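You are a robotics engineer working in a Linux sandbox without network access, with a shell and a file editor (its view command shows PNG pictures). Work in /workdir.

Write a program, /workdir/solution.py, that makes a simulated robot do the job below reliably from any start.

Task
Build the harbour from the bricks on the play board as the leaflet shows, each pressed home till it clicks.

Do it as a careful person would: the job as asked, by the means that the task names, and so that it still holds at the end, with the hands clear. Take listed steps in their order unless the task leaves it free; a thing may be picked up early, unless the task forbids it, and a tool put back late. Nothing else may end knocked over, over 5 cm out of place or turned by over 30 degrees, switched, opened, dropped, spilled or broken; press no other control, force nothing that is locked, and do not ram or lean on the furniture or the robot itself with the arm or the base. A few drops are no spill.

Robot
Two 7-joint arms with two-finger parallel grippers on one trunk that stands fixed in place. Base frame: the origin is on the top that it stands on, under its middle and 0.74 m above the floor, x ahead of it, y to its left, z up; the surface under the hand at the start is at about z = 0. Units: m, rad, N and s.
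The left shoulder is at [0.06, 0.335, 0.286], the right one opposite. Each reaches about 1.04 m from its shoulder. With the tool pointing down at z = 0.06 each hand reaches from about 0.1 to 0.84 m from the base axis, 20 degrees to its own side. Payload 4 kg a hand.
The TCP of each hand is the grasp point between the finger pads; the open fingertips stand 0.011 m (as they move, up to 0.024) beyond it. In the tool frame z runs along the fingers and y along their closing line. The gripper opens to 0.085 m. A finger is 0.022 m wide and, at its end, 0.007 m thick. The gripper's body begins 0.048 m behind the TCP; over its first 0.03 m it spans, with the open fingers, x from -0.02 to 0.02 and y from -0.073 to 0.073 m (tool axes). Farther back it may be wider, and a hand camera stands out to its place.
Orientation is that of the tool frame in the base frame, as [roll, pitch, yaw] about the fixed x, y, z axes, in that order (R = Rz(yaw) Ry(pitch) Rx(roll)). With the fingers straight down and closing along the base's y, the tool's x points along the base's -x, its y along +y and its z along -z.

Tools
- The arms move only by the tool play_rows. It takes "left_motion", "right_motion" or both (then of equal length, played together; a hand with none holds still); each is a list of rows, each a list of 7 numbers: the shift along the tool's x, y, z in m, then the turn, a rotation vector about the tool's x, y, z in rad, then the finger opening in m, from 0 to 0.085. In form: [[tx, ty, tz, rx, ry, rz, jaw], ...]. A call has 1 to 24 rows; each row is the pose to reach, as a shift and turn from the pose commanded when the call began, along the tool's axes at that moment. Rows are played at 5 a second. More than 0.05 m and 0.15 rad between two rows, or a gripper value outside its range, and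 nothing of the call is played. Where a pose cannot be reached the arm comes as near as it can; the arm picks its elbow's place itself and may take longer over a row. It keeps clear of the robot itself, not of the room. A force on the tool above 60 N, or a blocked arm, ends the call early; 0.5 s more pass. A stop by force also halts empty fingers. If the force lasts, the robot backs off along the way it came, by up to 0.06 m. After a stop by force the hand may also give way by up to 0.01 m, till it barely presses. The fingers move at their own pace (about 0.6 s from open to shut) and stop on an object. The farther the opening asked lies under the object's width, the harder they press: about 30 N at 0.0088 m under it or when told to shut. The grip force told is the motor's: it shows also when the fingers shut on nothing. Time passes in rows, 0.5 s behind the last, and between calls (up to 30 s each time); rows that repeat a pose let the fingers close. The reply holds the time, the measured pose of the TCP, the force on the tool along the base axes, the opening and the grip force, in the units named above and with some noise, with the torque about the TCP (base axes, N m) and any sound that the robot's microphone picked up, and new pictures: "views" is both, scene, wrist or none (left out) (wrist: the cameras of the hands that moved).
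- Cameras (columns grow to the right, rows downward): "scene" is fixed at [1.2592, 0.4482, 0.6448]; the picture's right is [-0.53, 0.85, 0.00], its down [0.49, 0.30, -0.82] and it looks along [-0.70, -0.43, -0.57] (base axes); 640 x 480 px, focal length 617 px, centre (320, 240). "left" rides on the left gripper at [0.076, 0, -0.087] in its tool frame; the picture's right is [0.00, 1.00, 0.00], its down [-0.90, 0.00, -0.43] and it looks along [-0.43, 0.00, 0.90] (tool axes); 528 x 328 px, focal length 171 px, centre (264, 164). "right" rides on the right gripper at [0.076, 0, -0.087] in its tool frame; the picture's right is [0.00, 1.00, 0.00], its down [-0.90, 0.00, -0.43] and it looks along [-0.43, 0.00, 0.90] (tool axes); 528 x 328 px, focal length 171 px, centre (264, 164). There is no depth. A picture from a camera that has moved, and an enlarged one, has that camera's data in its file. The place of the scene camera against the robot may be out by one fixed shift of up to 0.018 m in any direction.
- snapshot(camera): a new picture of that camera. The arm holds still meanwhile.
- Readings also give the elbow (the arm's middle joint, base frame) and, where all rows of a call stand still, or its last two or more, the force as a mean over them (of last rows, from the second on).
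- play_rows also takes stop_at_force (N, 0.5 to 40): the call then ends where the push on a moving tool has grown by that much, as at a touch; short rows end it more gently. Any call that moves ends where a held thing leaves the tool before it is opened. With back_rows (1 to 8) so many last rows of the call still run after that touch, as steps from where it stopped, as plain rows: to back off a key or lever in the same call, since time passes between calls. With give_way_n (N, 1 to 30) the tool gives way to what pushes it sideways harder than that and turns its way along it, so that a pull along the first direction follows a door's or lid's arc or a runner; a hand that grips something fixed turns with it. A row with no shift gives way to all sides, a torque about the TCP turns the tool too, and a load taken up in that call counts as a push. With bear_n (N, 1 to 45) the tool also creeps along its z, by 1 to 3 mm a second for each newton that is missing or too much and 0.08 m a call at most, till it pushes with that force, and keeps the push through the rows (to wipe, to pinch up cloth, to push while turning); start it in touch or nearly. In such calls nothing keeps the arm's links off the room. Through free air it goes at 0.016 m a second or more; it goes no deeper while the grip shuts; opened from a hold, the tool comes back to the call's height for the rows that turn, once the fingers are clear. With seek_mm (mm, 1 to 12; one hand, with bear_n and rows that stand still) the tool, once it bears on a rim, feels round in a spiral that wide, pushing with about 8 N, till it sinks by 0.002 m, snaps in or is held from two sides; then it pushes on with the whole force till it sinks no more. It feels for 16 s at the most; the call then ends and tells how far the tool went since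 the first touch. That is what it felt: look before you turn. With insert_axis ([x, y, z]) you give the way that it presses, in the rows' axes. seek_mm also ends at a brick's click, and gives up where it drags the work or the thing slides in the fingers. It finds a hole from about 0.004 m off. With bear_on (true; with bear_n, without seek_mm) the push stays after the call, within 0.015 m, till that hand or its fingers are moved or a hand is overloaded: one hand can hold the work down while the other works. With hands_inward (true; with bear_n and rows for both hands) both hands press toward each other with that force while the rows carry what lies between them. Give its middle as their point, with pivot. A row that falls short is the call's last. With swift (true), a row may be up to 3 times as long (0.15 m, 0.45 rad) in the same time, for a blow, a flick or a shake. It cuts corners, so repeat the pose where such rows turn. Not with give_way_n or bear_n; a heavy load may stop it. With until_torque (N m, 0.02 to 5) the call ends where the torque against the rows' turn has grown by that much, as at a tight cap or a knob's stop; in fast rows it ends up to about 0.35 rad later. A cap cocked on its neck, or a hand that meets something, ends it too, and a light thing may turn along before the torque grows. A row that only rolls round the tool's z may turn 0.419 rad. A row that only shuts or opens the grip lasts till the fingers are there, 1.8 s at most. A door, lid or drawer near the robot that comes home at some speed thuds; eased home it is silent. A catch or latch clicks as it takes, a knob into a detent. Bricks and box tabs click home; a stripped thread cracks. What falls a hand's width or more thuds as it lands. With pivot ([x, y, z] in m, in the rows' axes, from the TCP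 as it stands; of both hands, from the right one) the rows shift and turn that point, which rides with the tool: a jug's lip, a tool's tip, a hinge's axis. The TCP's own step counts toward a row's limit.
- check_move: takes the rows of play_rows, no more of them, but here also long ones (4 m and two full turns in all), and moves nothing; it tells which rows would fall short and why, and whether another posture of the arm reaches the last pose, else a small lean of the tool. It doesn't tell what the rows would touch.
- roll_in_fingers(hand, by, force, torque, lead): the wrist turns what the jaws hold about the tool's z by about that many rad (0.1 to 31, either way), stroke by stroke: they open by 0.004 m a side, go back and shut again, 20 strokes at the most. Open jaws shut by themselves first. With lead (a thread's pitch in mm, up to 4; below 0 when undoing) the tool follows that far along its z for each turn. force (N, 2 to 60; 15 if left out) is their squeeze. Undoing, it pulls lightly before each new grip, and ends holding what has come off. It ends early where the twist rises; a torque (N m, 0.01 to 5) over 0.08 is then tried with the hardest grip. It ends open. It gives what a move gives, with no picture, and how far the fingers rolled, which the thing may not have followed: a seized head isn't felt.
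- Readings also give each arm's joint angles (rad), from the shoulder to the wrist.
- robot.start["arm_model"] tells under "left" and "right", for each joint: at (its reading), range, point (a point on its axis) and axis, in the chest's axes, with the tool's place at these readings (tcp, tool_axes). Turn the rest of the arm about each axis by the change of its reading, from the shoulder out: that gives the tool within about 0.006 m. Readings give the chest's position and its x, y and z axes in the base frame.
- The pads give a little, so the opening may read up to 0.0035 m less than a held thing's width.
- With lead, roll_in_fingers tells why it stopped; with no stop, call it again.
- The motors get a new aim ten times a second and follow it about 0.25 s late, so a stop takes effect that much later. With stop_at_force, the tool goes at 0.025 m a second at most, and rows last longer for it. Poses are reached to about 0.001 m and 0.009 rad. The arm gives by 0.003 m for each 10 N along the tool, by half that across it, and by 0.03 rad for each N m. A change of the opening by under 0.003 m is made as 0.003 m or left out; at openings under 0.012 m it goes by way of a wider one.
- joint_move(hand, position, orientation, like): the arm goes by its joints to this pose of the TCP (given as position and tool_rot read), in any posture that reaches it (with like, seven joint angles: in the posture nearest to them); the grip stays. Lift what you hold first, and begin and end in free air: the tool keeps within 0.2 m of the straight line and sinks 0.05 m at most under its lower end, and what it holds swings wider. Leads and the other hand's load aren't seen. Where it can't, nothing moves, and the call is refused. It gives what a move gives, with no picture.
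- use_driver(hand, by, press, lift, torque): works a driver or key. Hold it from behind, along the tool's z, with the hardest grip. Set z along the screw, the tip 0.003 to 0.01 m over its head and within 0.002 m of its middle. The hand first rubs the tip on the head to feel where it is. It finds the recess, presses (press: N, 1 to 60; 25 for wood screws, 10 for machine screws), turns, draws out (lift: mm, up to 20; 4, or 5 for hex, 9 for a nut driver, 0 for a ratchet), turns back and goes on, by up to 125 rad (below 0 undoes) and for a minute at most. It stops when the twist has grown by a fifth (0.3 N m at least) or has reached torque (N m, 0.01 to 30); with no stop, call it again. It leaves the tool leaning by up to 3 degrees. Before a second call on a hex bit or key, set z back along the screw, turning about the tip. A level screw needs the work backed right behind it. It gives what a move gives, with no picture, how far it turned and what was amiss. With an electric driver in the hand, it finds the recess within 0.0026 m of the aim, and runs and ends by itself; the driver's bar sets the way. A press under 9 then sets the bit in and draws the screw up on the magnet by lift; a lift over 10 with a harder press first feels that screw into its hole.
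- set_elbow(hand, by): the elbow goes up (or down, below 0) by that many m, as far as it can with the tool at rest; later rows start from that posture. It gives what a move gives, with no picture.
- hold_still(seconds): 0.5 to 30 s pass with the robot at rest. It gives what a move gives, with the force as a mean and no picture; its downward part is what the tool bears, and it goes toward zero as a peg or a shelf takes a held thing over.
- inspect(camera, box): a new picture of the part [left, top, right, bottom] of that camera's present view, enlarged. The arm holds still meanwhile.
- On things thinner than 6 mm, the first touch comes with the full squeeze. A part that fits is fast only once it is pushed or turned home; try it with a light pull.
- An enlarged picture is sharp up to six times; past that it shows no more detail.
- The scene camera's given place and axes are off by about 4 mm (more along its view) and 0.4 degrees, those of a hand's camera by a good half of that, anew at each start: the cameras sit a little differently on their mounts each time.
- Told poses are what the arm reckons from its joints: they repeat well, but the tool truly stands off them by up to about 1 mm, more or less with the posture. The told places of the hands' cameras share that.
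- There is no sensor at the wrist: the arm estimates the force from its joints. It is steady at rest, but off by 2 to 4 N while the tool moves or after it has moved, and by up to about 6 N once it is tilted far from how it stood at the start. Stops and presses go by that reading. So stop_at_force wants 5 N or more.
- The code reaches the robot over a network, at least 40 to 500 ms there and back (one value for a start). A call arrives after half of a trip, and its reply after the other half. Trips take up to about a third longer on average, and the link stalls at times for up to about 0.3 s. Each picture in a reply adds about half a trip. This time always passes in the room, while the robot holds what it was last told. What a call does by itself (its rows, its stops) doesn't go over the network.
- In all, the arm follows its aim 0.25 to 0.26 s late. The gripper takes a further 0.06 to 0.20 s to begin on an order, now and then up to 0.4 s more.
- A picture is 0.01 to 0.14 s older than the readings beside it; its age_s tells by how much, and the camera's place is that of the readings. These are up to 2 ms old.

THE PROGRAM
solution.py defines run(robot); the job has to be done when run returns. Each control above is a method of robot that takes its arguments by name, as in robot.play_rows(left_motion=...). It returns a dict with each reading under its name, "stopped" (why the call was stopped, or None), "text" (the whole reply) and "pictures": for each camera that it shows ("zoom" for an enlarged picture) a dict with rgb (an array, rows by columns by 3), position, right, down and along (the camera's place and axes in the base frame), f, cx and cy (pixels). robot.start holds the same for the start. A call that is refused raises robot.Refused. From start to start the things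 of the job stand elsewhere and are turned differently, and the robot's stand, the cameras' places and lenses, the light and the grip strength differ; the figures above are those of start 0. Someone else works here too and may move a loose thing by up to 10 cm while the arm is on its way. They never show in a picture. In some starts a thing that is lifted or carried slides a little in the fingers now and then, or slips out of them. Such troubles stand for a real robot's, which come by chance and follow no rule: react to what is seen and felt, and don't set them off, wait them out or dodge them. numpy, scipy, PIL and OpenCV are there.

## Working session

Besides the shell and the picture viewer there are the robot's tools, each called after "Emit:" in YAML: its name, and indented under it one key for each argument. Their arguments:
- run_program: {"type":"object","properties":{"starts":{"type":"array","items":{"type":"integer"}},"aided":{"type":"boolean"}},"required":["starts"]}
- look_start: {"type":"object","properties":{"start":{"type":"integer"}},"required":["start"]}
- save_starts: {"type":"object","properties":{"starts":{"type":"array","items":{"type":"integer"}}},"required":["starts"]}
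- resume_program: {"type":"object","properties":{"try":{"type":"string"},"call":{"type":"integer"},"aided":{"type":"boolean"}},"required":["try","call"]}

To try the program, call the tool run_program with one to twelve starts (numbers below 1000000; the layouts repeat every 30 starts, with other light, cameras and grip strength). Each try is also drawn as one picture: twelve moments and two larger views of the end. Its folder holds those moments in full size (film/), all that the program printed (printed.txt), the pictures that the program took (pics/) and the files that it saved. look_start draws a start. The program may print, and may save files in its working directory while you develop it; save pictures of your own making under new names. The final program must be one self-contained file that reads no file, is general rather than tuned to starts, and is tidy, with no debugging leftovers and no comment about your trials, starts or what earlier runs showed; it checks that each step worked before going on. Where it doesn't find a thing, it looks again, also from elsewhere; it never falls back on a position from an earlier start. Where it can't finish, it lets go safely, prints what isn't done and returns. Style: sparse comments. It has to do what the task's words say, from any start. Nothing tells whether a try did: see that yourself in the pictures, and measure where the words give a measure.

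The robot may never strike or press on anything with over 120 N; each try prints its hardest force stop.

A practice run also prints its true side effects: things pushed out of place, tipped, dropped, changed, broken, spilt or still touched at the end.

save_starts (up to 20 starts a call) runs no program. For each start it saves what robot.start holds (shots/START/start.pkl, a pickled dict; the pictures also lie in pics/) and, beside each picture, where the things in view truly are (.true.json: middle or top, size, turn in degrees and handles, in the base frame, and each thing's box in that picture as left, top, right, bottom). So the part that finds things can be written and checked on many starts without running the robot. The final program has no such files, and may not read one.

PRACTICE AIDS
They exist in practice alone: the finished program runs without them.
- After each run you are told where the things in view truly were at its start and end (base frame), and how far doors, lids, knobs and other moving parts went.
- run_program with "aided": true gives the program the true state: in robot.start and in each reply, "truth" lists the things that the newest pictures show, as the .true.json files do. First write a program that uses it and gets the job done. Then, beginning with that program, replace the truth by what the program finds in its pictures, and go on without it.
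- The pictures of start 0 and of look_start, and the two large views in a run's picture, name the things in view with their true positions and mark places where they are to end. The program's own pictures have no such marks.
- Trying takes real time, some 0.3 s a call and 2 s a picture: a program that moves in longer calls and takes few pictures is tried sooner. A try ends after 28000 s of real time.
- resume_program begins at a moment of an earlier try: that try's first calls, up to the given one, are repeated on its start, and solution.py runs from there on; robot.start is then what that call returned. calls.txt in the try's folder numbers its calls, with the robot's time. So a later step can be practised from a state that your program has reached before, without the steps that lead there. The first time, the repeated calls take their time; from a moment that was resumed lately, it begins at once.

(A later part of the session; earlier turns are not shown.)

```bash
cd /workdir && cat src/b_vision.py; cat dev/q.py dev/pm.py dev/rec.py dev/lib.py dev/ed.py dev/build.py
```

```text
# ---------------------------------------------------------------- pictures

WOOD = np.array([0.90, 0.80, 0.60])


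class View:
    """A picture with its camera; usable marks the pixels that show the room."""

    def __init__(self, rgb, pose, f, centre, usable=None):
        self.rgb, self.pose, self.f, self.centre = rgb, pose, f, np.asarray(centre, float)
        self.eye = pose[:3, 3]
        self.size = np.array(rgb.shape[1::-1])
        self.usable = np.ones(rgb.shape[:2], np.uint8) if usable is None else usable
        self.cache = {}

    @staticmethod
    def of(picture):
        u, _, vt = np.linalg.svd(np.stack([picture[k] for k in ('right', 'down', 'along')], 1))
        return View(picture['rgb'].astype(np.float32) / 255, frame(u @ vt, picture['position']),
                    picture['f'], (picture['cx'] - 0.5, picture['cy'] - 0.5))

    def project(self, points):
        q = (np.asarray(points) - self.eye) @ self.pose[:3, :3]
        return self.centre + self.f * q[..., :2] / np.maximum(q[..., 2:], 1e-3)

    def at_height(self, pixels, z):
        q = (np.asarray(pixels, float) - self.centre) / self.f
        ray = q @ self.pose[:3, :2].T + self.pose[:3, 2]
        return self.eye + ray * (z - self.eye[2]) / np.minimum(ray[..., 2:], -1e-3)

    def shows(self, points):
        uv = np.rint(self.project(points)).astype(int)
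        inside = ((uv >= 0) & (uv < self.size)).all(-1)
        uv = uv.clip(0, self.size - 1)
        return inside & (self.usable[uv[..., 1], uv[..., 0]] > 0)

    def sample(self, image, pixels):
        uv = np.atleast_2d(pixels).astype(np.float32)
        out = cv2.remap(image, uv if uv.ndim == 3 else uv[None], None, cv2.INTER_LINEAR,
                        borderMode=cv2.BORDER_REPLICATE)
        return out if uv.ndim == 3 else out[0]

    def mask_of(self, points, grow=0):
        mask = np.zeros(self.rgb.shape[:2], np.uint8)
        hull = cv2.convexHull(np.rint(self.project(points).clip(-9000, 9000)).astype(np.int32))
        cv2.fillConvexPoly(mask, hull, 1)
        if grow:
            cv2.polylines(mask, [hull], True, 1, 2 * int(np.clip(grow, 0, 40)) + 1)
        return mask

    def hide(self, solids, grow=2):
        for solid in solids:
            self.usable = self.usable & (1 - self.mask_of(solid.corners, grow))

    def pixel_size(self, point):
        return ((point - self.eye) @ self.pose[:3, 2]) / self.f

    def crop(self, point, radius, pixel):
        """What a camera in the same place would see when aimed at the point, at the given pixel size."""
        along = unit(point - self.eye)
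        right = unit(np.cross(self.pose[:3, 1], along))
        R = np.stack([right, np.cross(along, right), along], 1)
        f, half = np.linalg.norm(point - self.eye) / pixel, int(radius / pixel)
        source = np.array([[self.f, 0, self.centre[0]], [0, self.f, self.centre[1]], [0, 0, 1]])
        H = source @ self.pose[:3, :3].T @ R @ np.linalg.inv([[f, 0, half], [0, f, half], [0, 0, 1]])
        shrink = pixel / self.pixel_size(point)
        rgb = cv2.GaussianBlur(self.rgb, (0, 0), 0.4 * shrink) if shrink > 1.3 else self.rgb
        size = (2 * half + 1, 2 * half + 1)
        rgb = cv2.warpPerspective(rgb, H, size, flags=cv2.INTER_CUBIC | cv2.WARP_INVERSE_MAP,
                                  borderMode=cv2.BORDER_REPLICATE)
        usable = cv2.warpPerspective(self.usable, H, size, flags=cv2.INTER_NEAREST | cv2.WARP_INVERSE_MAP)
        return View(rgb.clip(0, 2), frame(R, self.eye), f, (half, half), usable)

    def balance(self, where, gain):
        """Gives the wood within the mask its usual colour, starting from the last gain; returns the new gain."""
        rgb = self.rgb[(where & self.usable) > 0][::3]
        if len(rgb) > 200:
            hue, saturation, value = cv2.cvtColor(rgb[None], cv2.COLOR_RGB2HSV)[0].T
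            wood = (hue > 25) & (hue < 70) & (saturation > 0.12) & (saturation < 0.55) & (value > 0.4)
            if wood.sum() > 200:
                rgb = rgb[wood & (value >= np.percentile(value[wood], 30))]
                found = WOOD / np.median(rgb, 0)
                burnt = np.mean(rgb.max(1) > 0.985) > 0.4
                gain = gain * found[2] / gain[2] if burnt else found
        self.rgb = self.rgb * gain.astype(np.float32)
        return gain

    def smooth(self, blur):
        if blur not in self.cache:
            self.cache[blur] = cv2.GaussianBlur(self.rgb, (0, 0), blur)
        return self.cache[blur]

    def colour(self, *names):
        if 'colours' not in self.cache:
            rgb = self.smooth(0.8)
            log = np.log(rgb + 0.04)
            a, b, value = log[..., 0] - log[..., 1], log[..., 2] - log[..., 1], rgb.max(-1)
            angle = np.arctan2(-b, a) / DEG
            neutral = np.hypot(a - 0.01, b + 0.02) < 0.125
            self.cache['colours'] = {
                'blue': (b > 0.15) & (a < 0) & (b - a > 0.25),
                'red': (a > 0.25) & (np.abs(angle) < 24),
                'orange': (a > 0.33) & (angle >= 24) & (angle < 60) & (value > 0.4),
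                'yellow': (a > 0.1) & (b < -0.55) & (angle >= 60) & (value > 0.4),
                'green': (a < -0.33) & (b < -0.15),
                'black': (value < 0.36) & (np.abs(a) < 0.3) & (b > -0.5) & (b < 0.15) | neutral & (value < 0.46),
                'grey': neutral & (value > 0.33) & (value < 0.85),
                'white': neutral & (value > 0.6),
                'wood': (a > 0) & (a < 0.25) & (b < -0.15) & (b > -0.5) & (value > 0.45),
                'mat': (a < -0.07) & (a > -0.35) & (b < -0.08) & (b > -0.4) & (value > 0.25)}
        return np.any([self.cache['colours'][name] for name in names], 0).astype(np.uint8) & self.usable


# ---------------------------------------------------------------- fitting a model to a picture

class Edges:
    """The edge samples of a model that a view can see."""

    def __init__(self, view, model, T, blockers=()):
        samples, contour = model.seen_from(apply(inverse(T), view.eye))
        points = apply(T, samples[:, :3])
        keep = view.shows(points)
        for solid in blockers:
            keep[keep] = ~solid.hides(points[keep], view.eye, 0.7 * MM)
        self.view, self.share = view, samples[keep, 13].sum() / (samples[:, 13].sum() + 1e-9)
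        self.samples, self.contour = samples[keep], contour[keep]
        self.hole = self.samples[:, 12] == HOLE
        self.place(T)

    def place(self, T):
        s = self.samples
        self.points = apply(T, s[:, :3])
        self.pixels = self.view.project(self.points)
        step = self.view.project(apply(T, s[:, :3] + 0.1 * MM * s[:, 3:6])) - self.pixels
        self.normal = unit(step)[:, ::-1] * (1, -1)
        outward = np.where(self.hole[:, None], s[:, 9:12], s[:, 6:9] + s[:, 9:12])
        out = self.view.project(apply(T, s[:, :3] + 0.1 * MM * outward)) - self.pixels
        self.normal *= np.where((out * self.normal).sum(1) < 0, -1, 1)[:, None]
        seen = np.linalg.norm(step, axis=1) * self.view.pixel_size(self.points) / (0.1 * MM)
        self.length = s[:, 13] * seen.clip(0, 1)

    def measure(self, reach):
        """For each sample the offset to the likeliest edge across it, in pixels, and how clear that edge is."""
        view, count = self.view, int(np.ceil(reach)) + 2
        steps = np.arange(-count, count + 1.0)
        line = self.pixels[:, None] + steps[:, None] * self.normal[:, None]
        side = self.normal[:, None, ::-1] * (1, -1)
        rgb = view.smooth(0.8 if reach < 5 else 1.3)
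        strips = np.stack([view.sample(rgb, line + k * side) for k in (-1, 0, 1)])
        left, middle, right = strips / (strips[1].mean(1, keepdims=True) + 0.25)
        profile = (left + middle + right) / 3
        slope = (profile[:, 2:] - profile[:, :-2]) / 2
        either = np.linalg.norm(slope, axis=-1)
        # A stud's hole is darker than its rim, except on a black brick.
        black = strips[1].max(-1).mean(1, keepdims=True) < 0.47
        strength = np.where(self.hole[:, None], np.maximum(slope.sum(-1) / np.sqrt(3), 0.75 * black * either), either)
        across = np.linalg.norm(left - right, axis=-1)[:, 2:-2] / 2
        before, here, after = strength[:, :-2], strength[:, 1:-1], strength[:, 2:]
        offset = steps[2:-2] + (0.5 * (before - after) / np.minimum(before - 2 * here + after, -1e-6)).clip(-0.5, 0.5)
        clear = ((here ** 2 - across ** 2) / (here ** 2 + 0.018 ** 2)).clip(0) * (here >= before) * (here >= after)
        best = (clear * here ** 0.3 * np.exp(-0.5 * (offset / reach) ** 2)).argmax(1)
        rows = np.arange(len(best))
        return offset[rows, best], clear[rows, best]


@dataclass
class Fit:
    pose: np.ndarray
    support: float = 0.0
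    length: float = 0.0
    holes: float = 0.0
    share: float = 0.0

    @property
    def evidence(self):
        return (self.support - 0.35) * self.length


def spread(shift, angle, axes=None):
    """The weight of a prior with these standard deviations along and about the given axes."""
    R = np.eye(3) if axes is None else axes[:3, :3]
    weight = np.zeros((6, 6))
    weight[:3, :3] = R @ np.diag(np.broadcast_to(angle, 3) ** -2.0) @ R.T
    weight[3:, 3:] = R @ np.diag(np.broadcast_to(shift, 3) ** -2.0) @ R.T
    return weight


def refine(views, model, T, prior, reaches, blockers=(), anchor=None):
    """Moves the model from T until its edges lie on those of the pictures."""
    anchor = T if anchor is None else anchor
    for k, reach in enumerate(reaches):
        if k % 3 == 0:
            seen = [e for e in (Edges(v, model, T, blockers) for v in views) if len(e.samples) > 8]
            if not seen:
                return Fit(T)
        centre = apply(T, model.centre)
        rows, offsets, weights = [], [], []
        for edges in seen:
            edges.place(T)
            view = edges.view
            offset, clear = edges.measure(reach)
            q = (edges.points - view.eye) @ view.pose[:3, :3]
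            gradient = np.c_[edges.normal, -(edges.normal * q[:, :2]).sum(1) / q[:, 2]] * view.f / q[:, 2:]
            gradient = gradient @ view.pose[:3, :3].T
            rows.append(np.c_[np.cross(edges.points - centre, gradient), gradient])
            offsets.append(offset)
            weights.append(clear * edges.length / (2.5 * MM))
        J, offset, weight = np.vstack(rows), np.concatenate(offsets), np.concatenate(weights)
        away = np.r_[rotvec(T[:3, :3] @ anchor[:3, :3].T), centre - apply(anchor, model.centre)]
        step, scale = np.zeros(6), 0.35 * reach + 0.2
        for widen in (2, 1, 1):
            w = weight / (1 + ((offset - J @ step) / (widen * scale)) ** 2) ** 2 / scale ** 2 / 4
            step = np.linalg.solve(J.T @ (J * w[:, None]) + prior, J.T @ (w * offset) - prior @ away)
        R = turn(step[:3])
        T = frame(R, centre + step[3:] - R @ centre) @ T
    return judge(views, model, T, blockers)


def judge(views, model, T, blockers=()):
    seen = [e for e in (Edges(v, model, T, blockers) for v in views) if len(e.samples) > 8]
    if not seen:
        return Fit(T)
    hit = []
    for edges in seen:
        offset, clear = edges.measure(2)
        slack = max(0.9, 0.4 * MM / edges.view.pixel_size(edges.points.mean(0)))
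        hit.append(clear * np.exp(-0.5 * (offset / slack) ** 2))
    hit, length, hole = (np.concatenate(v) for v in (hit, [e.length for e in seen], [e.hole for e in seen]))
    holes = float(hit[hole].mean()) if hole.any() else 0.0
    return Fit(T, float(hit @ length / length.sum()), float(length.sum()), holes, max(e.share for e in seen))


class Matcher:
    """Slides models over a view and tells where their edges agree best with it."""

    def __init__(self, view, mask, reach):
        tones = np.log(view.smooth(0.8) + 0.25)
        gx, gy = (cv2.Sobel(tones, -1, *d, scale=1 / 8) for d in ((1, 0), (0, 1)))
        xx, yy, xy = (gx * gx).sum(-1), (gy * gy).sum(-1), (gx * gy).sum(-1)
        lx, ly = gx.mean(-1), gy.mean(-1)
        soft = cv2.GaussianBlur(mask.astype(np.float32), (0, 0), 2)
        maps = [(xx - yy) / (xx + yy + 0.03 ** 2), 2 * xy / (xx + yy + 0.03 ** 2),
                lx / np.sqrt(lx ** 2 + ly ** 2 + 0.02 ** 2), ly / np.sqrt(lx ** 2 + ly ** 2 + 0.02 ** 2),
                cv2.Sobel(soft, -1, 1, 0, scale=-0.5), cv2.Sobel(soft, -1, 0, 1, scale=-0.5)]
        maps = np.stack([np.pad(cv2.GaussianBlur(m, (0, 0), 0.7) * view.usable, reach) for m in maps])
        self.view, self.reach = view, reach
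        self.windows = sliding_window_view(maps, (2 * reach + 1, 2 * reach + 1), axis=(1, 2))

    def best(self, model, T, blockers=(), point=None):
        edges = Edges(self.view, model, T, blockers)
        if len(edges.samples) < 8:
            return -np.inf, T
        u, v = np.rint(edges.pixels).astype(int).T
        nx, ny = edges.normal.T
        total = np.zeros(self.windows.shape[-2:], np.float32)
        parts = ((~edges.hole, 0, nx * nx - ny * ny, 2 * nx * ny), (edges.hole, 2, nx, ny), (edges.contour, 4, nx, ny))
        for pick, layer, first, second in parts:
            for k, factor in enumerate((first, second)):
                total += np.tensordot((factor * edges.length)[pick].astype(np.float32),
                                      self.windows[layer + k, v[pick], u[pick]], 1)
        dv, du = np.array(np.unravel_index(total.argmax(), total.shape)) - self.reach
        point = apply(T, model.centre) if point is None else point
        move = self.view.pose[:3, :2] @ (du, dv) * self.view.pixel_size(point)
        return total.max() - 0.25 * edges.length.sum(), shifted(T, move)
import sys; sys.path.insert(0,'/workdir/dev')
from rec import *
import numpy as np
np.set_printoptions(precision=4,suppress=True,linewidth=200)
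st,C,M=load(sys.argv[1]); a,b=int(sys.argv[2]),int(sys.argv[3])
for i in range(a,b+1):
    n,k,r=C[i-1]
    h='left' if 'left_motion' in k or k.get('camera')=='left' else 'right'
    rows=k.get(h+'_motion')
    print(i,n,h,(len(rows),np.round(rows[-1],4).tolist()) if rows else '', np.array(r.get(h+'_position',0)), r.get(h+'_contact_force'), r.get(h+'_opening'), [l for l in r.get('text','').splitlines() if 'heard' in l], (r.get('stopped') or '')[:60])
    if len(sys.argv)>4 and r.get('truth'):
        for t in r['truth']:
            if any(w in t['name'] for w in sys.argv[4:]): print('      ',t['name'],t.get('centre'),t.get('tilt'),t.get('yaw'))
import sys; sys.path.insert(0,'/workdir/dev')
from rec import *
from show import mosaic
I=[]; L={}
for n in sys.argv[1:]:
    if not n.isdigit(): run=n; M=load(run)[2]; continue
    for (i,c),f in M.items():
        if i==int(n): im=cv2.resize(rgb(f),(528,328)); cv2.putText(im,f'{run} {n}',(3,14),0,.5,(255,0,255),1); I.append(im)
mosaic(I,min(3,len(I)),'/workdir/v/a.png')
import glob,pickle,cv2
def load(run):
    if not run.startswith('runs/'): run='runs/'+run
    st,C=pickle.load(open(run+'/calls.pkl','rb'))
    F=sorted((f for f in glob.glob(run+'/pics/*.png') if not f.split('/')[-1].startswith('000_')),key=lambda f:int(f.split('/')[-1].split('_')[0]))
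    M={}
    for i,(n,k,r) in enumerate(C,1):
        P=r.get('pictures') or {}
        mine,F=F[:len(P)],F[len(P):]
        for name in P: M[i,name]=next(f for f in mine if f.endswith(name+'.png'))
    return st,C,M
def rgb(f): return cv2.imread(f)[:,:,::-1].copy()
class End(Exception): pass
class Fake:
    class Refused(Exception): pass
    def __init__(s,run,upto=10**9): s.start,s.C,s.M=load(run); s.i=0; s.upto=upto
    def __getattr__(s,name):
        def call(**k):
            if s.i>=min(s.upto,len(s.C)): raise End('end')
            n,kk,r=s.C[s.i]
            if n!=name or set(x for x in kk if 'motion' in x)!=set(x for x in k if 'motion' in x): raise End(f'diverged at {s.i+1}: {name} vs {n}')
            s.i+=1
            if 'refused' in r: raise s.Refused(r['refused'])
            r=dict(r)
            if r.get('pictures'): r['pictures']={c:{**p,'rgb':rgb(s.M[s.i,c])} for c,p in r['pictures'].items()}
            return r
        return call
import sys,glob,time,pickle,os; sys.path.insert(0,'/workdir/dev')
for _f in sorted(glob.glob('/workdir/src/*.py')): exec(compile(open(_f).read(),_f,'exec'))
from show import mosaic
np.set_printoptions(precision=4,suppress=True,linewidth=160)
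def shape_of(n):
    for k,s in (('base','base'),('round','round'),('slope','slope'),('building plate','plate'),('four','2x4'),('six','2x6'),('two-by-two','2x2')):
        if k in n:return s
def draw(view,model,T,im=None,k=2,bl=()):
    if im is None: im=cv2.resize((view.rgb*255).clip(0,255).astype(np.uint8),None,fx=k,fy=k,interpolation=cv2.INTER_CUBIC)
    e=Edges(view,model,T,bl)
    if len(e.samples)<3: return im
    o,c=e.measure(2)
    for p,oo,cc in zip(e.pixels,o,c):
        cv2.circle(im,tuple(np.rint(((p+.5)*k-.5)*8).astype(int)),8,(0,255,255) if cc>.4 and abs(oo)<1.2 else (255,0,255),-1,cv2.LINE_AA,3)
    return im
def note(*a): print('   ',*[x.round(3 if np.abs(x).max()<1 else 1) if isinstance(x,np.ndarray) else x for x in a]) if VERBOSE[0] else 0
VERBOSE=[1]
def sub(path,old,new,count=1):
    p='/workdir/src/'+path; s=open(p).read()
    assert old in s,(path,old[:70]); open(p,'w').write(s.replace(old,new,count))
def span(path,first,after,new):
    p='/workdir/src/'+path; s=open(p).read()
    a=s.index(first); b=s.index(after,a+1) if after else len(s)
    open(p,'w').write(s[:a]+new+s[b:])
import sys,glob
src=''.join(open(f).read() for f in sorted(glob.glob('/workdir/src/*.py')))
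if 'final' in sys.argv:
    src=''.join(l for l in src.splitlines(True) if not l.rstrip().endswith('#D'))
else:
    for a in sys.argv[1:]:
        src+='\n'+open(a).read()
    src+=open('/workdir/dev/harness.py').read()
open('/workdir/solution.py','w').write(src)
compile(src,'solution.py','exec'); print(len(src.splitlines()),'lines')
```

```bash
cd /workdir && sed -n 322,352p src/f_job.py; python3 dev/build.py; for s in 19 21; do echo == $s; grep -v -E "poised|press |calibr|   seen" runs/014_start$s/log.txt | cut -c1-200 | head -90; done
```

```text
        hand, brick, body = grasp.hand, grasp.brick, hand_body(grasp.opening)
        planned, others, self.last_seen = brick.pose, set(self.loose), brick.centre
        self.bring(hand, self.standoff(hand, grasp.tool, 0.085, body), grasp.opening)
        self.study(self.look(hand, brick.centre, 0.07))
        if brick not in self.loose:
            self.letdowns.append(brick.centre)
            self.scan(hand, brick.centre, 0.14)
            return False
        room = self.spaces([brick])[hand].crowding(body, grasp.tool)
        if apart(brick.pose, planned) > 8 * MM or room == np.inf or grasp.cost > 5 and others - set(self.loose):
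            return False
        self.travel(hand, self.standoff(hand, grasp.tool, 0.04, body))
        view, blockers = self.look(hand, brick.centre, brick.model.radius + 0.015), self.blockers(brick)
        fit = settle(view, brick.shape, brick.pose, self.board, blockers)
        note('close', brick, round(fit.support, 2), round(fit.share, 2), (fit.pose - brick.pose)[:3, 3] / MM, f't{tilt(fit.pose) / DEG:.0f}')  #D
        self.letdowns.append(brick.centre)
        if fit.support < 0.45 or colour_of(view, brick.shape, fit.pose, blockers)[0] != brick.colour:
            self.loose.remove(brick)
            return False
        brick.pose = fit.pose
        above = backed(grasp.tool, 0.028)
        arrived = hand.play(line(hand.pose, above, 0.005) + line(above, grasp.tool, 0.005), stop_at_force=9)
        if not arrived and apart(hand.pose, grasp.tool) > 3 * MM:
            hand.glide(above)
            raise Mishap(f'a finger met something beside the {brick}')
        note('at grasp', (inverse(grasp.tool) @ hand.pose)[:3, 3] / MM, hand.force)  #D
        hand.set_jaw(0.0)
        self.loose.remove(brick)
        self.held = grasp
        note('gripped', round(hand.opening / MM, 1), round(grasp.width / MM, 1), hand.force)  #D
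        if not grasp.secure:
2151 lines
== 19
[8 18] unwound right [-0.1 -0.2 -0.1  1.9 -0.   1.5  0. ] 0.4999999999999897
[16 26] found ['red round [ 0.541 -0.287  0.019] t0 s0.84', 'black slope [ 0.535 -0.213  0.019] t0 s0.90']
[17 26] found ['green slope [ 0.639 -0.198  0.019] t0 s0.83', 'white round [ 0.613 -0.274  0.019] t0 s0.90']
[18 26] found ['grey 2x4 [ 0.578 -0.353  0.019] t0 s0.86']
[19 26] found ['yellow 2x4 [ 0.438 -0.298  0.019] t0 s0.88']
[20 26] found ['green slope [ 0.692 -0.261  0.019] t0 s0.76']
[21 26] found ['red 2x4 [ 0.488 -0.42   0.019] t0 s0.88']
[22 26] found ['green round [ 0.596 -0.446  0.012] t17 s0.83']
[23 26] found ['red plate [ 0.413 -0.431  0.012] t0 s0.86']
[24 26] found ['black round [ 0.729 -0.425  0.013] t23 s0.85']
[28 34] found ['grey 2x4 [0.552 0.128 0.018] t5 s0.81']
[29 34] found ['black slope [0.494 0.159 0.019] t0 s0.83', 'white slope [0.483 0.111 0.019] t0 s0.79', 'white 2x2 [0.477 0.22  0.019] t0 s0.79']
[30 34] found ['red 2x4 [0.568 0.25  0.019] t0 s0.81']
[31 34] found ['orange 2x6 [0.7   0.117 0.019] t0 s0.84', 'white round [0.705 0.185 0.019] t0 s0.77']
[32 34] found ['grey 2x4 [0.508 0.312 0.019] t0 s0.86']
[33 34] found ['yellow 2x2 [0.612 0.348 0.013] t17 s0.83']
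[37 44] review 0.78 [-0.707  0.295  0.914] [ 0.714 -0.28  -0.913]
[38 44] site [0. 0. 0.] 27.7
[38 44] plan right grey 2x4 [ 0.578 -0.353  0.019] cost 1.3 lean 0 hold 0 [ 0.   0.  31.3]
[42 53] close grey 2x4 0.93 1.0 [0.043 0.185 0.   ] t0
[43 56] at grasp [ 0.233 -0.226 -0.436] [2.1 0.8 1.8]
[44 57] gripped 31.7 31.5 [2.1 0.8 1.8]
[46 58] held 0.91 [ 0.191  0.082 -0.246] [0.32  0.004 0.181]
[49 64] DROPPED grey 2x4 [ 0.552 -0.262  0.102] 0.0
[49 64] !! dropped on purpose; trying again
[52 68] plan right grey 2x4 [0.552 0.128 0.018] cost 1.3 lean 5 hold 0 [ 0.   0.  31.3]
[56 72] close grey 2x4 0.89 1.0 [-0.108  0.241  0.   ] t0
[57 74] at grasp [-0.459  0.681 -0.036] [1. 1. 0.]
[58 76] gripped 31.7 31.5 [ 1.   1.  -0.1]
[60 77] held 0.9 [ 0.433 -0.037  0.187] [-0.038  0.222  0.121]
[63 80] held 0.89 [ 0.005 -0.017 -0.   ] [ 0.034 -0.002  0.003]
[63 80] plate 0.89 0.89 [ 0.007  0.107 -0.379]
[65 82] held 0.91 [ 0.086 -0.003  0.017] [-0.061 -0.186 -0.09 ]
[65 82] plate 0.9 0.72 [ 0.071 -0.105 -0.197]
[73 91] plate 0.87 1.06 [0.027 0.35  0.141]
[73 91] seated 0.92 [ 0.09  -0.034  0.23 ] [ 0.054  0.088 -0.069]
[73 91] === built 1 grey 2x4 1
[73 91] plan left grey 2x4 [0.508 0.312 0.019] cost 1.3 lean 0 hold 0 [ 0.   0.  31.3]
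[78 99] close grey 2x4 0.89 1.0 [-0.084  0.144  0.   ] t0
[79 102] at grasp [-0.052 -0.225 -0.036] [ 2.8 -0.6  4.1]
[80 103] gripped 31.7 31.5 [ 0.6 -1.3  3.5]
[82 105] held 0.88 [ 0.09   0.014 -0.133] [ 0.089 -0.32   0.091]
[85 109] held 0.87 [-0.169 -0.04   0.162] [-0.078  0.157 -0.033]
[85 109] plate 0.86 1.1 [-0.159 -0.109 -0.154]
[87 111] held 0.85 [ 0.026 -0.05  -0.052] [-0.111 -0.029  0.025]
[87 111] plate 0.85 0.93 [-0.065 -0.071 -0.15 ]
[95 121] plate 0.84 1.4 [-0.398 -0.087 -0.03 ]
[95 121] seated 0.9 [-0.015  0.04   0.089] [-0.116 -0.086 -0.038]
[95 121] === built 2 grey 2x4 2
[99 128] doubt black slope [ 0.536 -0.211  0.019] 0.41 black 1.0
[110 146] found ['grey 2x4 [ 0.535 -0.228  0.019] t169 s0.77', 'black slope [ 0.538 -0.195  0.019] t0 s0.87']
[110 146] plan right grey 2x4 [ 0.535 -0.228  0.019] cost 25.0 lean 13 hold 167 [ 0.   4.  -8.4]
[112 154] doubt grey 2x4 [ 0.534 -0.229  0.02 ] 0.31 grey 0.88
[112 154] found ['grey 2x4 [ 0.538 -0.228  0.021] t173 s0.77']
[113 154] plan right grey 2x4 [ 0.538 -0.228  0.021] cost 22.4 lean 26 hold 147 [ 0.  -7.5 -2. ]
[115 159] doubt grey 2x4 [ 0.538 -0.228  0.022] 0.65 grey 0.99
[115 159] found ['grey 2x4 [ 0.538 -0.231  0.025] t175 s0.70']
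[208 304] plan right grey 2x4 [ 0.538 -0.231  0.025] cost 22.6 lean 26 hold 149 [ 0.   7.1 -2.2]
[213 316] close grey 2x4 0.68 1.0 [ 1.1 -4.2  2.5] t175
[214 318] at grasp [ 0.198  0.285 -0.85 ] [ 1.1 -2.2  0.5]
[215 320] gripped 64.0 63.5 [ 1.2 -2.2  0.7]
[217 321] held 0.76 [ 1.2 -8.   3.8] [-0.466  0.823 -0.023]
[222 332] stopped right stopped in row 5 (right hand): the force on the tool changed by as much as was asked; the commanded pose now lies on the row's line, as far along as the tool got [-1.2 -0.2  0.
[222 332] set down grey 2x4 [0.591 0.146 0.025] [-1.2 -0.2  0.7]
[224 335] plan left grey 2x4 [0.591 0.146 0.025] cost 11.9 lean 0 hold 90 [ 0.  20.1 11.7]
[229 344] close grey 2x4 0.82 1.0 [ 0.026  0.257 -0.049] t90
[230 347] at grasp [ 0.543  0.326 -0.102] [ 0.7 -1.3  3.6]
[231 348] gripped 23.1 23.4 [ 0.8 -1.3  3.9]
[233 350] held 0.83 [ 0.845 -0.486  0.061] [-0.104  0.104  0.079]
[237 355] set down grey 2x4 [0.591 0.146 0.025] [ 0.6 -0.5  4.2]
[239 357] plan left grey 2x4 [0.591 0.146 0.025] cost 11.9 lean 0 hold 90 [ 0.  20.1 11.7]
[243 360] close grey 2x4 0.78 1.0 [-0.214 -0.324 -0.668] t90
[244 362] at grasp [-0.554  0.126 -0.391] [2.6 0.4 2.5]
[245 364] gripped 23.1 23.4 [2.6 0.1 2.3]
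[247 365] held 0.8 [ 0.019 -0.522  0.048] [-0.334  0.003  0.657]
[251 370] set down grey 2x4 [0.591 0.146 0.025] [ 0.8 -1.8  5.7]
[253 372] plan left grey 2x4 [0.591 0.146 0.025] cost 11.9 lean 0 hold 90 [ 0.  20.1 11.7]
[257 374] close grey 2x4 0.78 1.0 [-0.087  0.392 -0.064] t90
[258 377] at grasp [ 0.118  0.282 -0.008] [ 2.3 -0.3  2.8]
[259 378] gripped 23.1 23.4 [ 2.3 -0.4  2.9]
[261 380] held 0.8 [0.278 0.008 0.04 ] [-0.134 -0.032  0.113]
[263 385] short left [-20.    0.1  -0.3] 71 [ 0.3  1.3 -0.1  0.3  0.   2.1 -1.8] [0.7 1.7 2.4]
[264 386] short left [-22.8   0.5  -0.6] 66 [ 0.2  1.3 -0.1  0.4 -0.   2.  -1.8] [0.7 1.7 2.4]
[266 393] unwound left [-0.1 -0.2 -0.   1.9 -0.   1.5  0. ] 0.6403124237432679
[266 393] !! the left hand fell short; trying again
[271 402] set down grey 2x4 [0.651 0.266 0.019] [ 4.3 -0.7  6.1]
[273 404] plan left grey 2x4 [0.651 0.266 0.019] cost 1.2 lean 0 hold 0 [ 0.   0.  31.3]
[275 407] doubt grey 2x4 [0.652 0.266 0.019] 0.05 grey 0.47
[275 407] found ['grey 2x4 [0.656 0.273 0.025] t90 s0.76']
[276 407] plan left grey 2x4 [0.656 0.273 0.025] cost 11.9 lean 0 hold 90 [  0.1 -20.1  11.7]
== 21
[6 12] unwound left [-0.1 -0.2 -0.1  1.9 -0.   1.5  0. ] 0.5099019513592713
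[16 28] found ['red plate [ 0.521 -0.31   0.012] t0 s0.90', 'grey 2x4 [ 0.543 -0.256  0.018] t5 s0.81']
[17 28] found ['white round [ 0.595 -0.173  0.019] t0 s0.89']
[18 28] found ['yellow 2x4 [ 0.503 -0.179  0.019] t0 s0.87']
[19 28] found ['red round [ 0.699 -0.223  0.019] t0 s0.85']
[20 28] found ['green slope [ 0.661 -0.393  0.015] t26 s0.85', 'green slope [ 0.598 -0.4    0.014] t14 s0.65', 'black round [ 0.606 -0.346  0.019] t0 s0.81', 'white 2x2 [ 0.63  -0.389  0.017] t172 s0.
[21 28] doubt green slope [ 0.598 -0.4    0.013] 0.63 green 0.99
[21 28] found ['green slope [ 0.598 -0.4    0.012] t4 s0.72', 'black slope [ 0.546 -0.366  0.019] t0 s0.88']
[22 28] found ['red 2x4 [ 0.433 -0.342  0.019] t0 s0.84']
[24 28] found ['green round [ 0.711 -0.353  0.019] t0 s0.83']
[28 43] found ['yellow 2x2 [0.526 0.213 0.017] t4 s0.82', 'white slope [0.483 0.16  0.019] t0 s0.70', 'black slope [0.547 0.271 0.019] t0 s0.78']
[29 43] found ['red 2x4 [0.645 0.295 0.019] t0 s0.86', 'white round [0.609 0.224 0.019] t0 s0.86']
[30 43] found ['orange 2x6 [0.63  0.17  0.019] t0 s0.82']
[31 43] found ['white 2x2 [0.491 0.286 0.019] t0 s0.84']
[32 43] found ['grey 2x4 [0.571 0.381 0.019] t0 s0.86']
[33 43] found ['grey 2x4 [0.706 0.388 0.017] t18 s0.81']
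[37 55] review 0.85 [ 0.073 -0.629  0.322] [-0.088  0.627 -0.322]
[38 55] site [0. 0. 0.] 30.5
[38 55] plan right grey 2x4 [ 0.543 -0.256  0.018] cost 1.2 lean 5 hold 0 [ 0.   0.  31.3]
[42 64] close grey 2x4 0.89 1.0 [0.1   0.228 0.   ] t0
[43 67] at grasp [-0.135  0.376 -0.236] [-0.5  1.7  3.3]
[44 69] gripped 31.5 31.5 [-0.4  1.7  3.6]
[46 70] held 0.84 [-0.504 -0.005 -0.977] [-0.105  0.654 -0.005]
[49 73] held 0.87 [-0.012 -0.071 -0.015] [-0.028 -0.014 -0.094]
[49 73] plate 0.91 0.87 [ 0.286  0.553 -0.463]
[51 76] held 0.88 [0.065 0.01  0.006] [-0.013 -0.098 -0.022]
[51 76] plate 0.91 0.72 [-0.219 -0.164 -0.131]
[59 86] plate 0.9 1.15 [ 0.233 -0.363  0.093]
[59 86] seated 0.93 [-0.024 -0.     0.053] [ 0.063  0.25  -0.041]
[59 86] === built 1 grey 2x4 1
[59 86] plan left grey 2x4 [0.706 0.388 0.017] cost 1.5 lean 18 hold 0 [ 0.   0.  31.3]
[64 95] close grey 2x4 0.89 1.0 [-0.156 -0.447 -0.185] t18
[65 98] at grasp [-0.296  0.844  0.446] [ 1.2 -1.9  0.7]
[66 99] gripped 31.5 31.5 [ 1.5 -2.7 -0.1]
[68 100] held 0.84 [ 0.665 -0.053 -0.23 ] [-0.159 -0.156 -0.071]
[71 105] held 0.86 [-0.177  0.072  0.183] [0.129 0.073 0.013]
[71 105] plate 0.89 0.93 [1.3 0.  0.3]
[73 108] held 0.8 [-0.087  0.008  0.195] [ 0.015 -0.042 -0.005]
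[73 108] plate 0.89 0.66 [-0.575 -0.199 -0.051]
[83 120] plate 0.89 1.24 [-0.44   0.346  0.563]
[83 120] seated 0.91 [ 0.078 -0.043  0.31 ] [ 0.174  0.06  -0.002]
[83 120] === built 2 grey 2x4 2
[83 120] plan left grey 2x4 [0.571 0.381 0.019] cost 5.3 lean 8 hold 8 [-7.8  0.  32.8]
[87 127] close grey 2x4 0.88 1.0 [0.266 0.237 0.   ] t0
[88 129] at grasp [ 0.046  0.516 -0.091] [ 0.9 -1.3  1.3]
[89 131] gripped 31.5 31.5 [ 1.1 -1.4  1.6]
[91 132] held 0.86 [0.072 0.02  0.074] [-0.059  0.194  0.024]
[94 137] DROPPED grey 2x4 [0.587 0.21  0.12 ] 0.0
[94 137] !! dropped on purpose; trying again
[100 143] doubt white round [0.609 0.225 0.019] 0.48 white 0.97
[100 143] found ['white round [0.609 0.225 0.019] t0 s0.48']
[103 148] doubt white round [0.609 0.225 0.019] 0.47 white 0.91
[103 148] found ['white round [0.609 0.225 0.019] t0 s0.47']
[106 153] doubt white round [0.609 0.225 0.019] 0.43 white 0.88
[109 160] found ['white 2x2 [0.573 0.21  0.023] t32 s0.68']
[120 186] doubt white 2x2 [0.572 0.208 0.024] 0.29 white 0.91
[125 192] found ['grey 2x4 [0.584 0.215 0.024] t30 s0.58']
[125 192] plan left grey 2x4 [0.584 0.215 0.024] cost 15.4 lean 4 hold 26 [19.3  0.  21.8]
[127 197] doubt grey 2x4 [0.585 0.214 0.024] 0.26 grey 0.98
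[135 212] found ['grey 2x4 [0.585 0.217 0.033] t33 s0.83']
[135 212] plan left grey 2x4 [0.585 0.217 0.033] cost 6.0 lean 33 hold 0 [12.   0.  33.7]
[140 223] close grey 2x4 0.94 0.72 [ 0.2 -1.   1.4] t33
[141 226] at grasp [-0.166 -0.234 -0.254] [-0.5  0.9  2.8]
[142 228] gripped 31.5 31.5 [-0.5  0.9  2.8]
[144 229] held 0.91 [ 0.046 -0.037 -0.546] [-0.271 -0.324 -0.044]
[148 237] held 0.88 [-0.19   0.027 -0.06 ] [0.016 0.355 0.013]
[148 237] plate 0.84 0.95 [-0.1 -0.7 -1.1]
[150 240] held 0.84 [ 0.205 -0.016 -0.015] [ 0.013 -0.338 -0.046]
[150 240] plate 0.87 0.77 [0.117 0.39  0.302]
[158 250] held 0.85 [-0.2  0.   4.4] [0.4 1.2 0.1]
[158 250] plate 0.85 0.89 [-0.8  2.4  0.3]
[158 250] no click [-0.62  -0.385  0.281]
[161 253] plate 0.82 1.11 [-0.056 -0.053 -0.107]
[161 253] seated 0.9 [-0.173  0.05   0.847] [-0.2 -1.2 -0. ]
[163 257] tamp grey 2x4
[170 265] plate 0.85 0.98 [-1.2  0.2  0.3]
[170 265] seated 0.89 [ 0.005 -0.092  0.341] [ 0.553 -0.074  0.02 ]
[170 265] === built 3 grey 2x4 3
[170 265] plan left red 2x4 [0.645 0.295 0.019] cost 1.2 lean 0 hold 0 [ 0.   0.  29.1]
[174 269] close red 2x4 0.91 1.0 [0.249 0.787 0.   ] t0
[175 272] at grasp [ 0.432  0.278 -0.036] [ 1.3 -1.2  1. ]
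[176 273] gripped 31.5 31.5 [ 1.  -0.4  1.3]
[178 275] held 0.88 [-0.582  0.067 -0.258] [ 0.138  0.414 -0.026]
[181 278] held 0.87 [0.144 0.028 0.099] [ 0.089 -0.042 -0.042]
[181 278] plate 0.88 1.03 [-0.07   0.475  0.031]
[183 282] held 0.87 [ 0.019 -0.039 -0.068] [-0.106 -0.208  0.011]
[183 282] plate 0.87 0.93 [ 0.094  0.234 -0.224]
[192 292] plate 0.87 1.16 [ 0.069  0.756 -0.198]
[192 292] seated 0.89 [ 0.006 -0.028  0.086] [-0.09  -0.025 -0.003]
[192 292] === built 4 red 2x4 4
```

```bash
cd /workdir && cat > dev/lg.sh <<'E'
#!/bin/bash
# usage: lg.sh run from to
awk -v a=$2 -v b=$3 '{n=substr($1,2)+0; if(n>=a && n<=b) print}' runs/$1/log.txt | grep -v -E "poised|press |calibr|   seen|at grasp|gripped|\] held|\] plate 0\.[6-9]|seated 0\.[7-9]" | cut -c1-${4:-170}
E
chmod +x dev/lg.sh; for s in 21 22 23; do echo == $s; grep -E "DROPPED|=== built|SOUND" runs/014_start$s/log.txt | awk '{printf "%s %s %s %s %s | ", $1,$3,$4,$5,$6}'; echo; done; dev/lg.sh 014_start19 276 420 | head -60
```

```text
== 21
[59 === built 1 grey | [83 === built 2 grey | [94 DROPPED grey 2x4 [0.587 | [170 === built 3 grey | [192 === built 4 red | [214 === built 5 yellow | [226 DROPPED white round [0.625 | [348 SOUND heard: thud  | [451 SOUND heard: thud  | 
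== 22
[66 === built 1 grey | [78 DROPPED grey 2x4 [0.549 | [103 === built 2 grey | [127 DROPPED grey 2x4 [ | [156 === built 3 grey | [183 === built 4 red | [205 === built 5 yellow | [226 === built 6 white | [256 DROPPED red 2x4 [0.596 | [287 === built 7 red | [307 === built 8 red | [325 SOUND heard: pop  | [334 === built 9 green | [348 DROPPED green slope [ | [498 === built 10 green | [547 === built 11 black | [563 DROPPED black slope [ | [627 === built 12 black | [640 DROPPED white round [ | [667 === built 13 white | [697 DROPPED yellow 2x2 [ | [724 === built 14 yellow | [746 === built 15 red | [758 DROPPED orange 2x6 [0.674 | [789 === built 16 orange | [803 SOUND heard: thud  | [831 === built 17 green | [853 === built 18 white | [864 DROPPED white slope [0.646 | 
== 23
[70 === built 1 grey | [98 === built 2 grey | [116 DROPPED grey 2x4 [0.483 | [144 === built 3 grey | [169 === built 4 red | [180 DROPPED yellow 2x4 [ | [207 === built 5 yellow | [228 === built 6 white | [251 === built 7 red | [263 DROPPED red round [ | [281 === built 8 red | [304 === built 9 green | [326 === built 10 green | [351 === built 11 black | [363 DROPPED black slope [ | 
[276 407] plan left grey 2x4 [0.656 0.273 0.025] cost 11.9 lean 0 hold 90 [  0.1 -20.1  11.7]
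[280 413] close grey 2x4 0.8 1.0 [ 0.081  0.091 -0.37 ] t90
[288 423] set down grey 2x4 [0.591 0.146 0.025] [ 1.1 -2.1  3.6]
[290 426] plan left grey 2x4 [0.591 0.146 0.025] cost 11.9 lean 0 hold 90 [  0.  -20.1  11.7]
[294 428] close grey 2x4 0.72 1.0 [-0.307  0.03  -0.431] t90
[302 437] set down grey 2x4 [0.591 0.146 0.025] [-0.1 -0.5  3. ]
[304 440] plan left grey 2x4 [0.591 0.146 0.025] cost 11.9 lean 0 hold 90 [  0.  -20.1  11.7]
[308 442] close grey 2x4 0.78 1.0 [-0.316 -0.031 -0.235] t90
[316 458] stopped left stopped in row 4 (left hand): the arm was blocked (upper arm on something outside); the commanded pose is now the measured one [ 3.  -0.8 -3.2]
[317 459] stopped left stopped in row 1 (left hand): the arm was blocked (upper arm on something outside); the commanded pose is now the measured one [ 3.8 -0.8  0.5]
[317 459] set down grey 2x4 [0.651 0.046 0.019] [ 3.8 -0.8  0.5]
[319 463] plan left grey 2x4 [0.651 0.046 0.019] cost 1.2 lean 0 hold 0 [ 0.   0.  31.3]
[323 474] doubt grey 2x4 [0.651 0.046 0.019] 0.08 grey 0.0
[323 474] found ['white 2x2 [0.682 0.026 0.022] t175 s0.67', 'black slope [0.657 0.005 0.013] t152 s0.69']
[333 492] REFUSED it found no way there; nothing moved
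[334 494] unwound right [-0.7 -0.2 -0.5  1.9  3.  -1.5 -2.9] 2.362202362203542
[341 507] REFUSED it found no way there; nothing moved
[342 509] unwound right [-1.1 -0.3 -0.7  1.8  3.  -1.5 -2.8] 1.5394804318340236
[347 516] REFUSED it found no way there; nothing moved
[348 519] unwound right [-0.8 -0.2 -0.5  1.8  3.  -1.5 -2.9] 0.8774964387392276
[357 538] REFUSED it found no way there; nothing moved
[358 540] unwound right [-0.7 -0.2 -0.5  1.9  3.  -1.5 -2.9] 2.36220236220356
[365 555] REFUSED it found no way there; nothing moved
[366 558] unwound right [-0.7 -0.2 -0.5  1.9  3.  -1.5 -2.9] 1.424780684877441
[370 564] REFUSED it found no way there; nothing moved
[371 567] unwound right [-0.6 -0.2 -0.5  1.8  3.  -1.5 -3. ] 1.4866068747318468
[372 572] short left [-0.6 -1.2 -4.7] 5 [ 0.3  1.  -0.7  0.7  0.6  1.6  1.2] [ 0.7  1.5 -1.4]
[386 599] short right [-92.7 -97.3  56.3] 146 [-2.1 -1.2 -1.1  1.6  2.  -2.1 -3.1] [ 0.6  1.3 -1.4]
[387 601] short right [-91.1 -96.9  54.5] 144 [-2.1 -1.2 -1.1  1.6  2.  -2.  -3.1] [ 0.6  1.3 -1.4]
[389 615] unwound right [-0.1 -0.2 -0.1  1.9 -0.   1.5  0. ] 0.3316624790355409
[389 615] !! the right hand fell short; trying again
```

```bash
cd /workdir && grep -l "slipped\|stopped on its way" runs/0{0,1}*_start*/log.txt | grep -v 014 | head -40; grep -h -B1 -A3 "slipped\|stopped on its way" runs/01[0-3]_start*/log.txt | cut -c1-210 | head -70
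```

```text
runs/011_start0/log.txt
runs/011_start26/log.txt
runs/012_start2/log.txt
runs/013_start10/log.txt
[451 684] stopped left stopped in row 20 (left hand): the force on the tool passed its limit at 64 N (the readings are from after the stop); the commanded pose is now the measured one [1.8 0.5 4.8]
[451 684] !! the left hand was stopped on its way; trying again
[453 687] short left [ 5.2 -3.7 34.5] 35.0857995995776 [ 0.8  1.   0.3  1.  -0.3  1.2  1.6] (np.float64(0.6581057828436356), np.float64(1.1933077851502918), np.float64(-1.3919110706738744))
[454 688] stopped left stopped in row 3 (left hand): the force on the tool passed its limit at 81 N (the readings are from after the stop); the commanded pose is now the measured one [-0.1  1.7  5. ]
[454 688] !! the left hand was stopped on its way; trying again
[456 692] short left [ 5.4 -3.1 34.6] 35.156604975237336 [ 0.8  1.   0.3  1.  -0.3  1.2  1.5] (np.float64(0.6581057828436356), np.float64(1.1933077851502918), np.float64(-1.3919110706738744))
[457 693] stopped left stopped in row 3 (left hand): the force on the tool passed its limit at 82 N (the readings are from after the stop); the commanded pose is now the measured one [1.3 0.  5.2]
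[457 693] !! the left hand was stopped on its way; trying again
[459 697] short left [ 6.6 -3.7 34.6] 35.416733695452045 [ 0.8  1.   0.3  1.  -0.3  1.2  1.5] (np.float64(0.6581057828436356), np.float64(1.1933077851502918), np.float64(-1.3919110706738744))
[460 698] stopped left stopped in row 3 (left hand): the force on the tool passed its limit at 75 N (the readings are from after the stop); the commanded pose is now the measured one [-1.7  0.6  4.8]
[460 698] !! the left hand was stopped on its way; trying again
[462 702] short left [ 4.9 -3.7 29.9] 30.52345715245604 [ 0.8  1.   0.3  1.  -0.3  1.2  1.5] (np.float64(0.6581057828436356), np.float64(1.1933077851502918), np.float64(-1.3919110706738744))
[463 703] stopped left stopped in row 2 (left hand): the force on the tool passed its limit at 78 N (the readings are from after the stop); the commanded pose is now the measured one [-0.6  1.4  4.3]
[463 703] !! the left hand was stopped on its way; trying again
[465 706] short left [ 3.1 -2.8 22.4] 22.786581782631686 [ 0.8  1.   0.3  1.  -0.2  1.2  1.5] (np.float64(0.6581057828436356), np.float64(1.1933077851502918), np.float64(-1.3919110706738744))
[466 708] stopped left stopped in row 2 (left hand): the force on the tool passed its limit at 61 N (the readings are from after the stop); the commanded pose is now the measured one [-0.4 -0.6  6.2]
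[466 708] !! the left hand was stopped on its way; trying again
[468 711] short left [ 3.4 -2.1 18.4] 18.828075088401043 [ 0.8  1.   0.3  0.9 -0.2  1.2  1.5] (np.float64(0.6581057828436356), np.float64(1.1933077851502918), np.float64(-1.3919110706738744))
[469 712] short left [ 1.9 -1.8 16.7] 16.90564682130356 [ 0.8  1.   0.3  0.9 -0.2  1.2  1.5] (np.float64(0.6581057828436356), np.float64(1.1933077851502918), np.float64(-1.3919110706738744))
[469 712] !! the left hand fell short; trying again
--
[468 602] stopped left stopped in row 1 (left hand): the held thing left the tool; the commanded pose is now the measured one [-1.7 -0.4  1.3]
[468 602] !! the left hand was stopped on its way; trying again
[471 607] doubt black slope [ 0.58  -0.076  0.019] 0.29 black 0.38
[473 609] close red 2x4 0.16 0.58 [-0.099  0.717  0.465] t84
[473 609] plan right orange 2x6 [0.536 0.054 0.031] cost 1.7 lean 1 hold 0 [ 0.   0.  31.3]
--
[135 191] stopped right stopped in row 5 (right hand): the held thing left the tool; the commanded pose is now the measured one [ 2.2  0.6 -2.3]
[135 191] !! the right hand was stopped on its way; trying again
[141 196] found ['yellow 2x4 [ 0.499 -0.09   0.019] t0 s0.85']
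[141 196] plan right yellow 2x4 [ 0.499 -0.09   0.019] cost 1.1 lean 0 hold 0 [ 0.   0.  29.1]
[145 200] close yellow 2x4 0.89 1.0 [-0.214  0.365  0.   ] t0
--
[352 477] stopped left stopped in row 6 (left hand): the held thing left the tool; the commanded pose is now the measured one [ 0.4  0.  -0.8]
[352 477] !! the left hand was stopped on its way; trying again
[358 482] found ['black slope [0.58  0.075 0.029] t0 s0.80']
[358 482] plan left black slope [0.58  0.075 0.029] cost 1.1 lean 0 hold 0 [ 0.   0.  29.1]
[362 486] close black slope 0.85 1.0 [-0.218 -0.221  0.326] t1
--
[366 455] stopped left stopped in row 5 (left hand): the held thing left the tool; the commanded pose is now the measured one [-0.5  0.3  2.4]
[366 455] !! the left hand was stopped on its way; trying again
[372 461] found ['black slope [0.675 0.344 0.019] t0 s0.89']
[372 461] plan left black slope [0.675 0.344 0.019] cost 1.1 lean 0 hold 0 [ 0.   0.  29.1]
[376 467] close black slope 0.91 1.0 [ 0.134 -0.11   0.   ] t0
--
[925 1308] plate 0.78 1.71 [-1.6 -3.7  3.9]
[927 1310] !! the red plate has slipped out; trying again
[940 1333] found ['red plate [0.505 0.079 0.119] t170 s0.73']
[940 1333] plan left red plate [0.505 0.079 0.119] cost 26.9 lean 27 hold 148 [ -4.    0.  -20.2]
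[943 1340] doubt white slope [0.557 0.284 0.019] 0.26 white 0.66grep: runs/00*_start*/log.txt: No such file or directory
```

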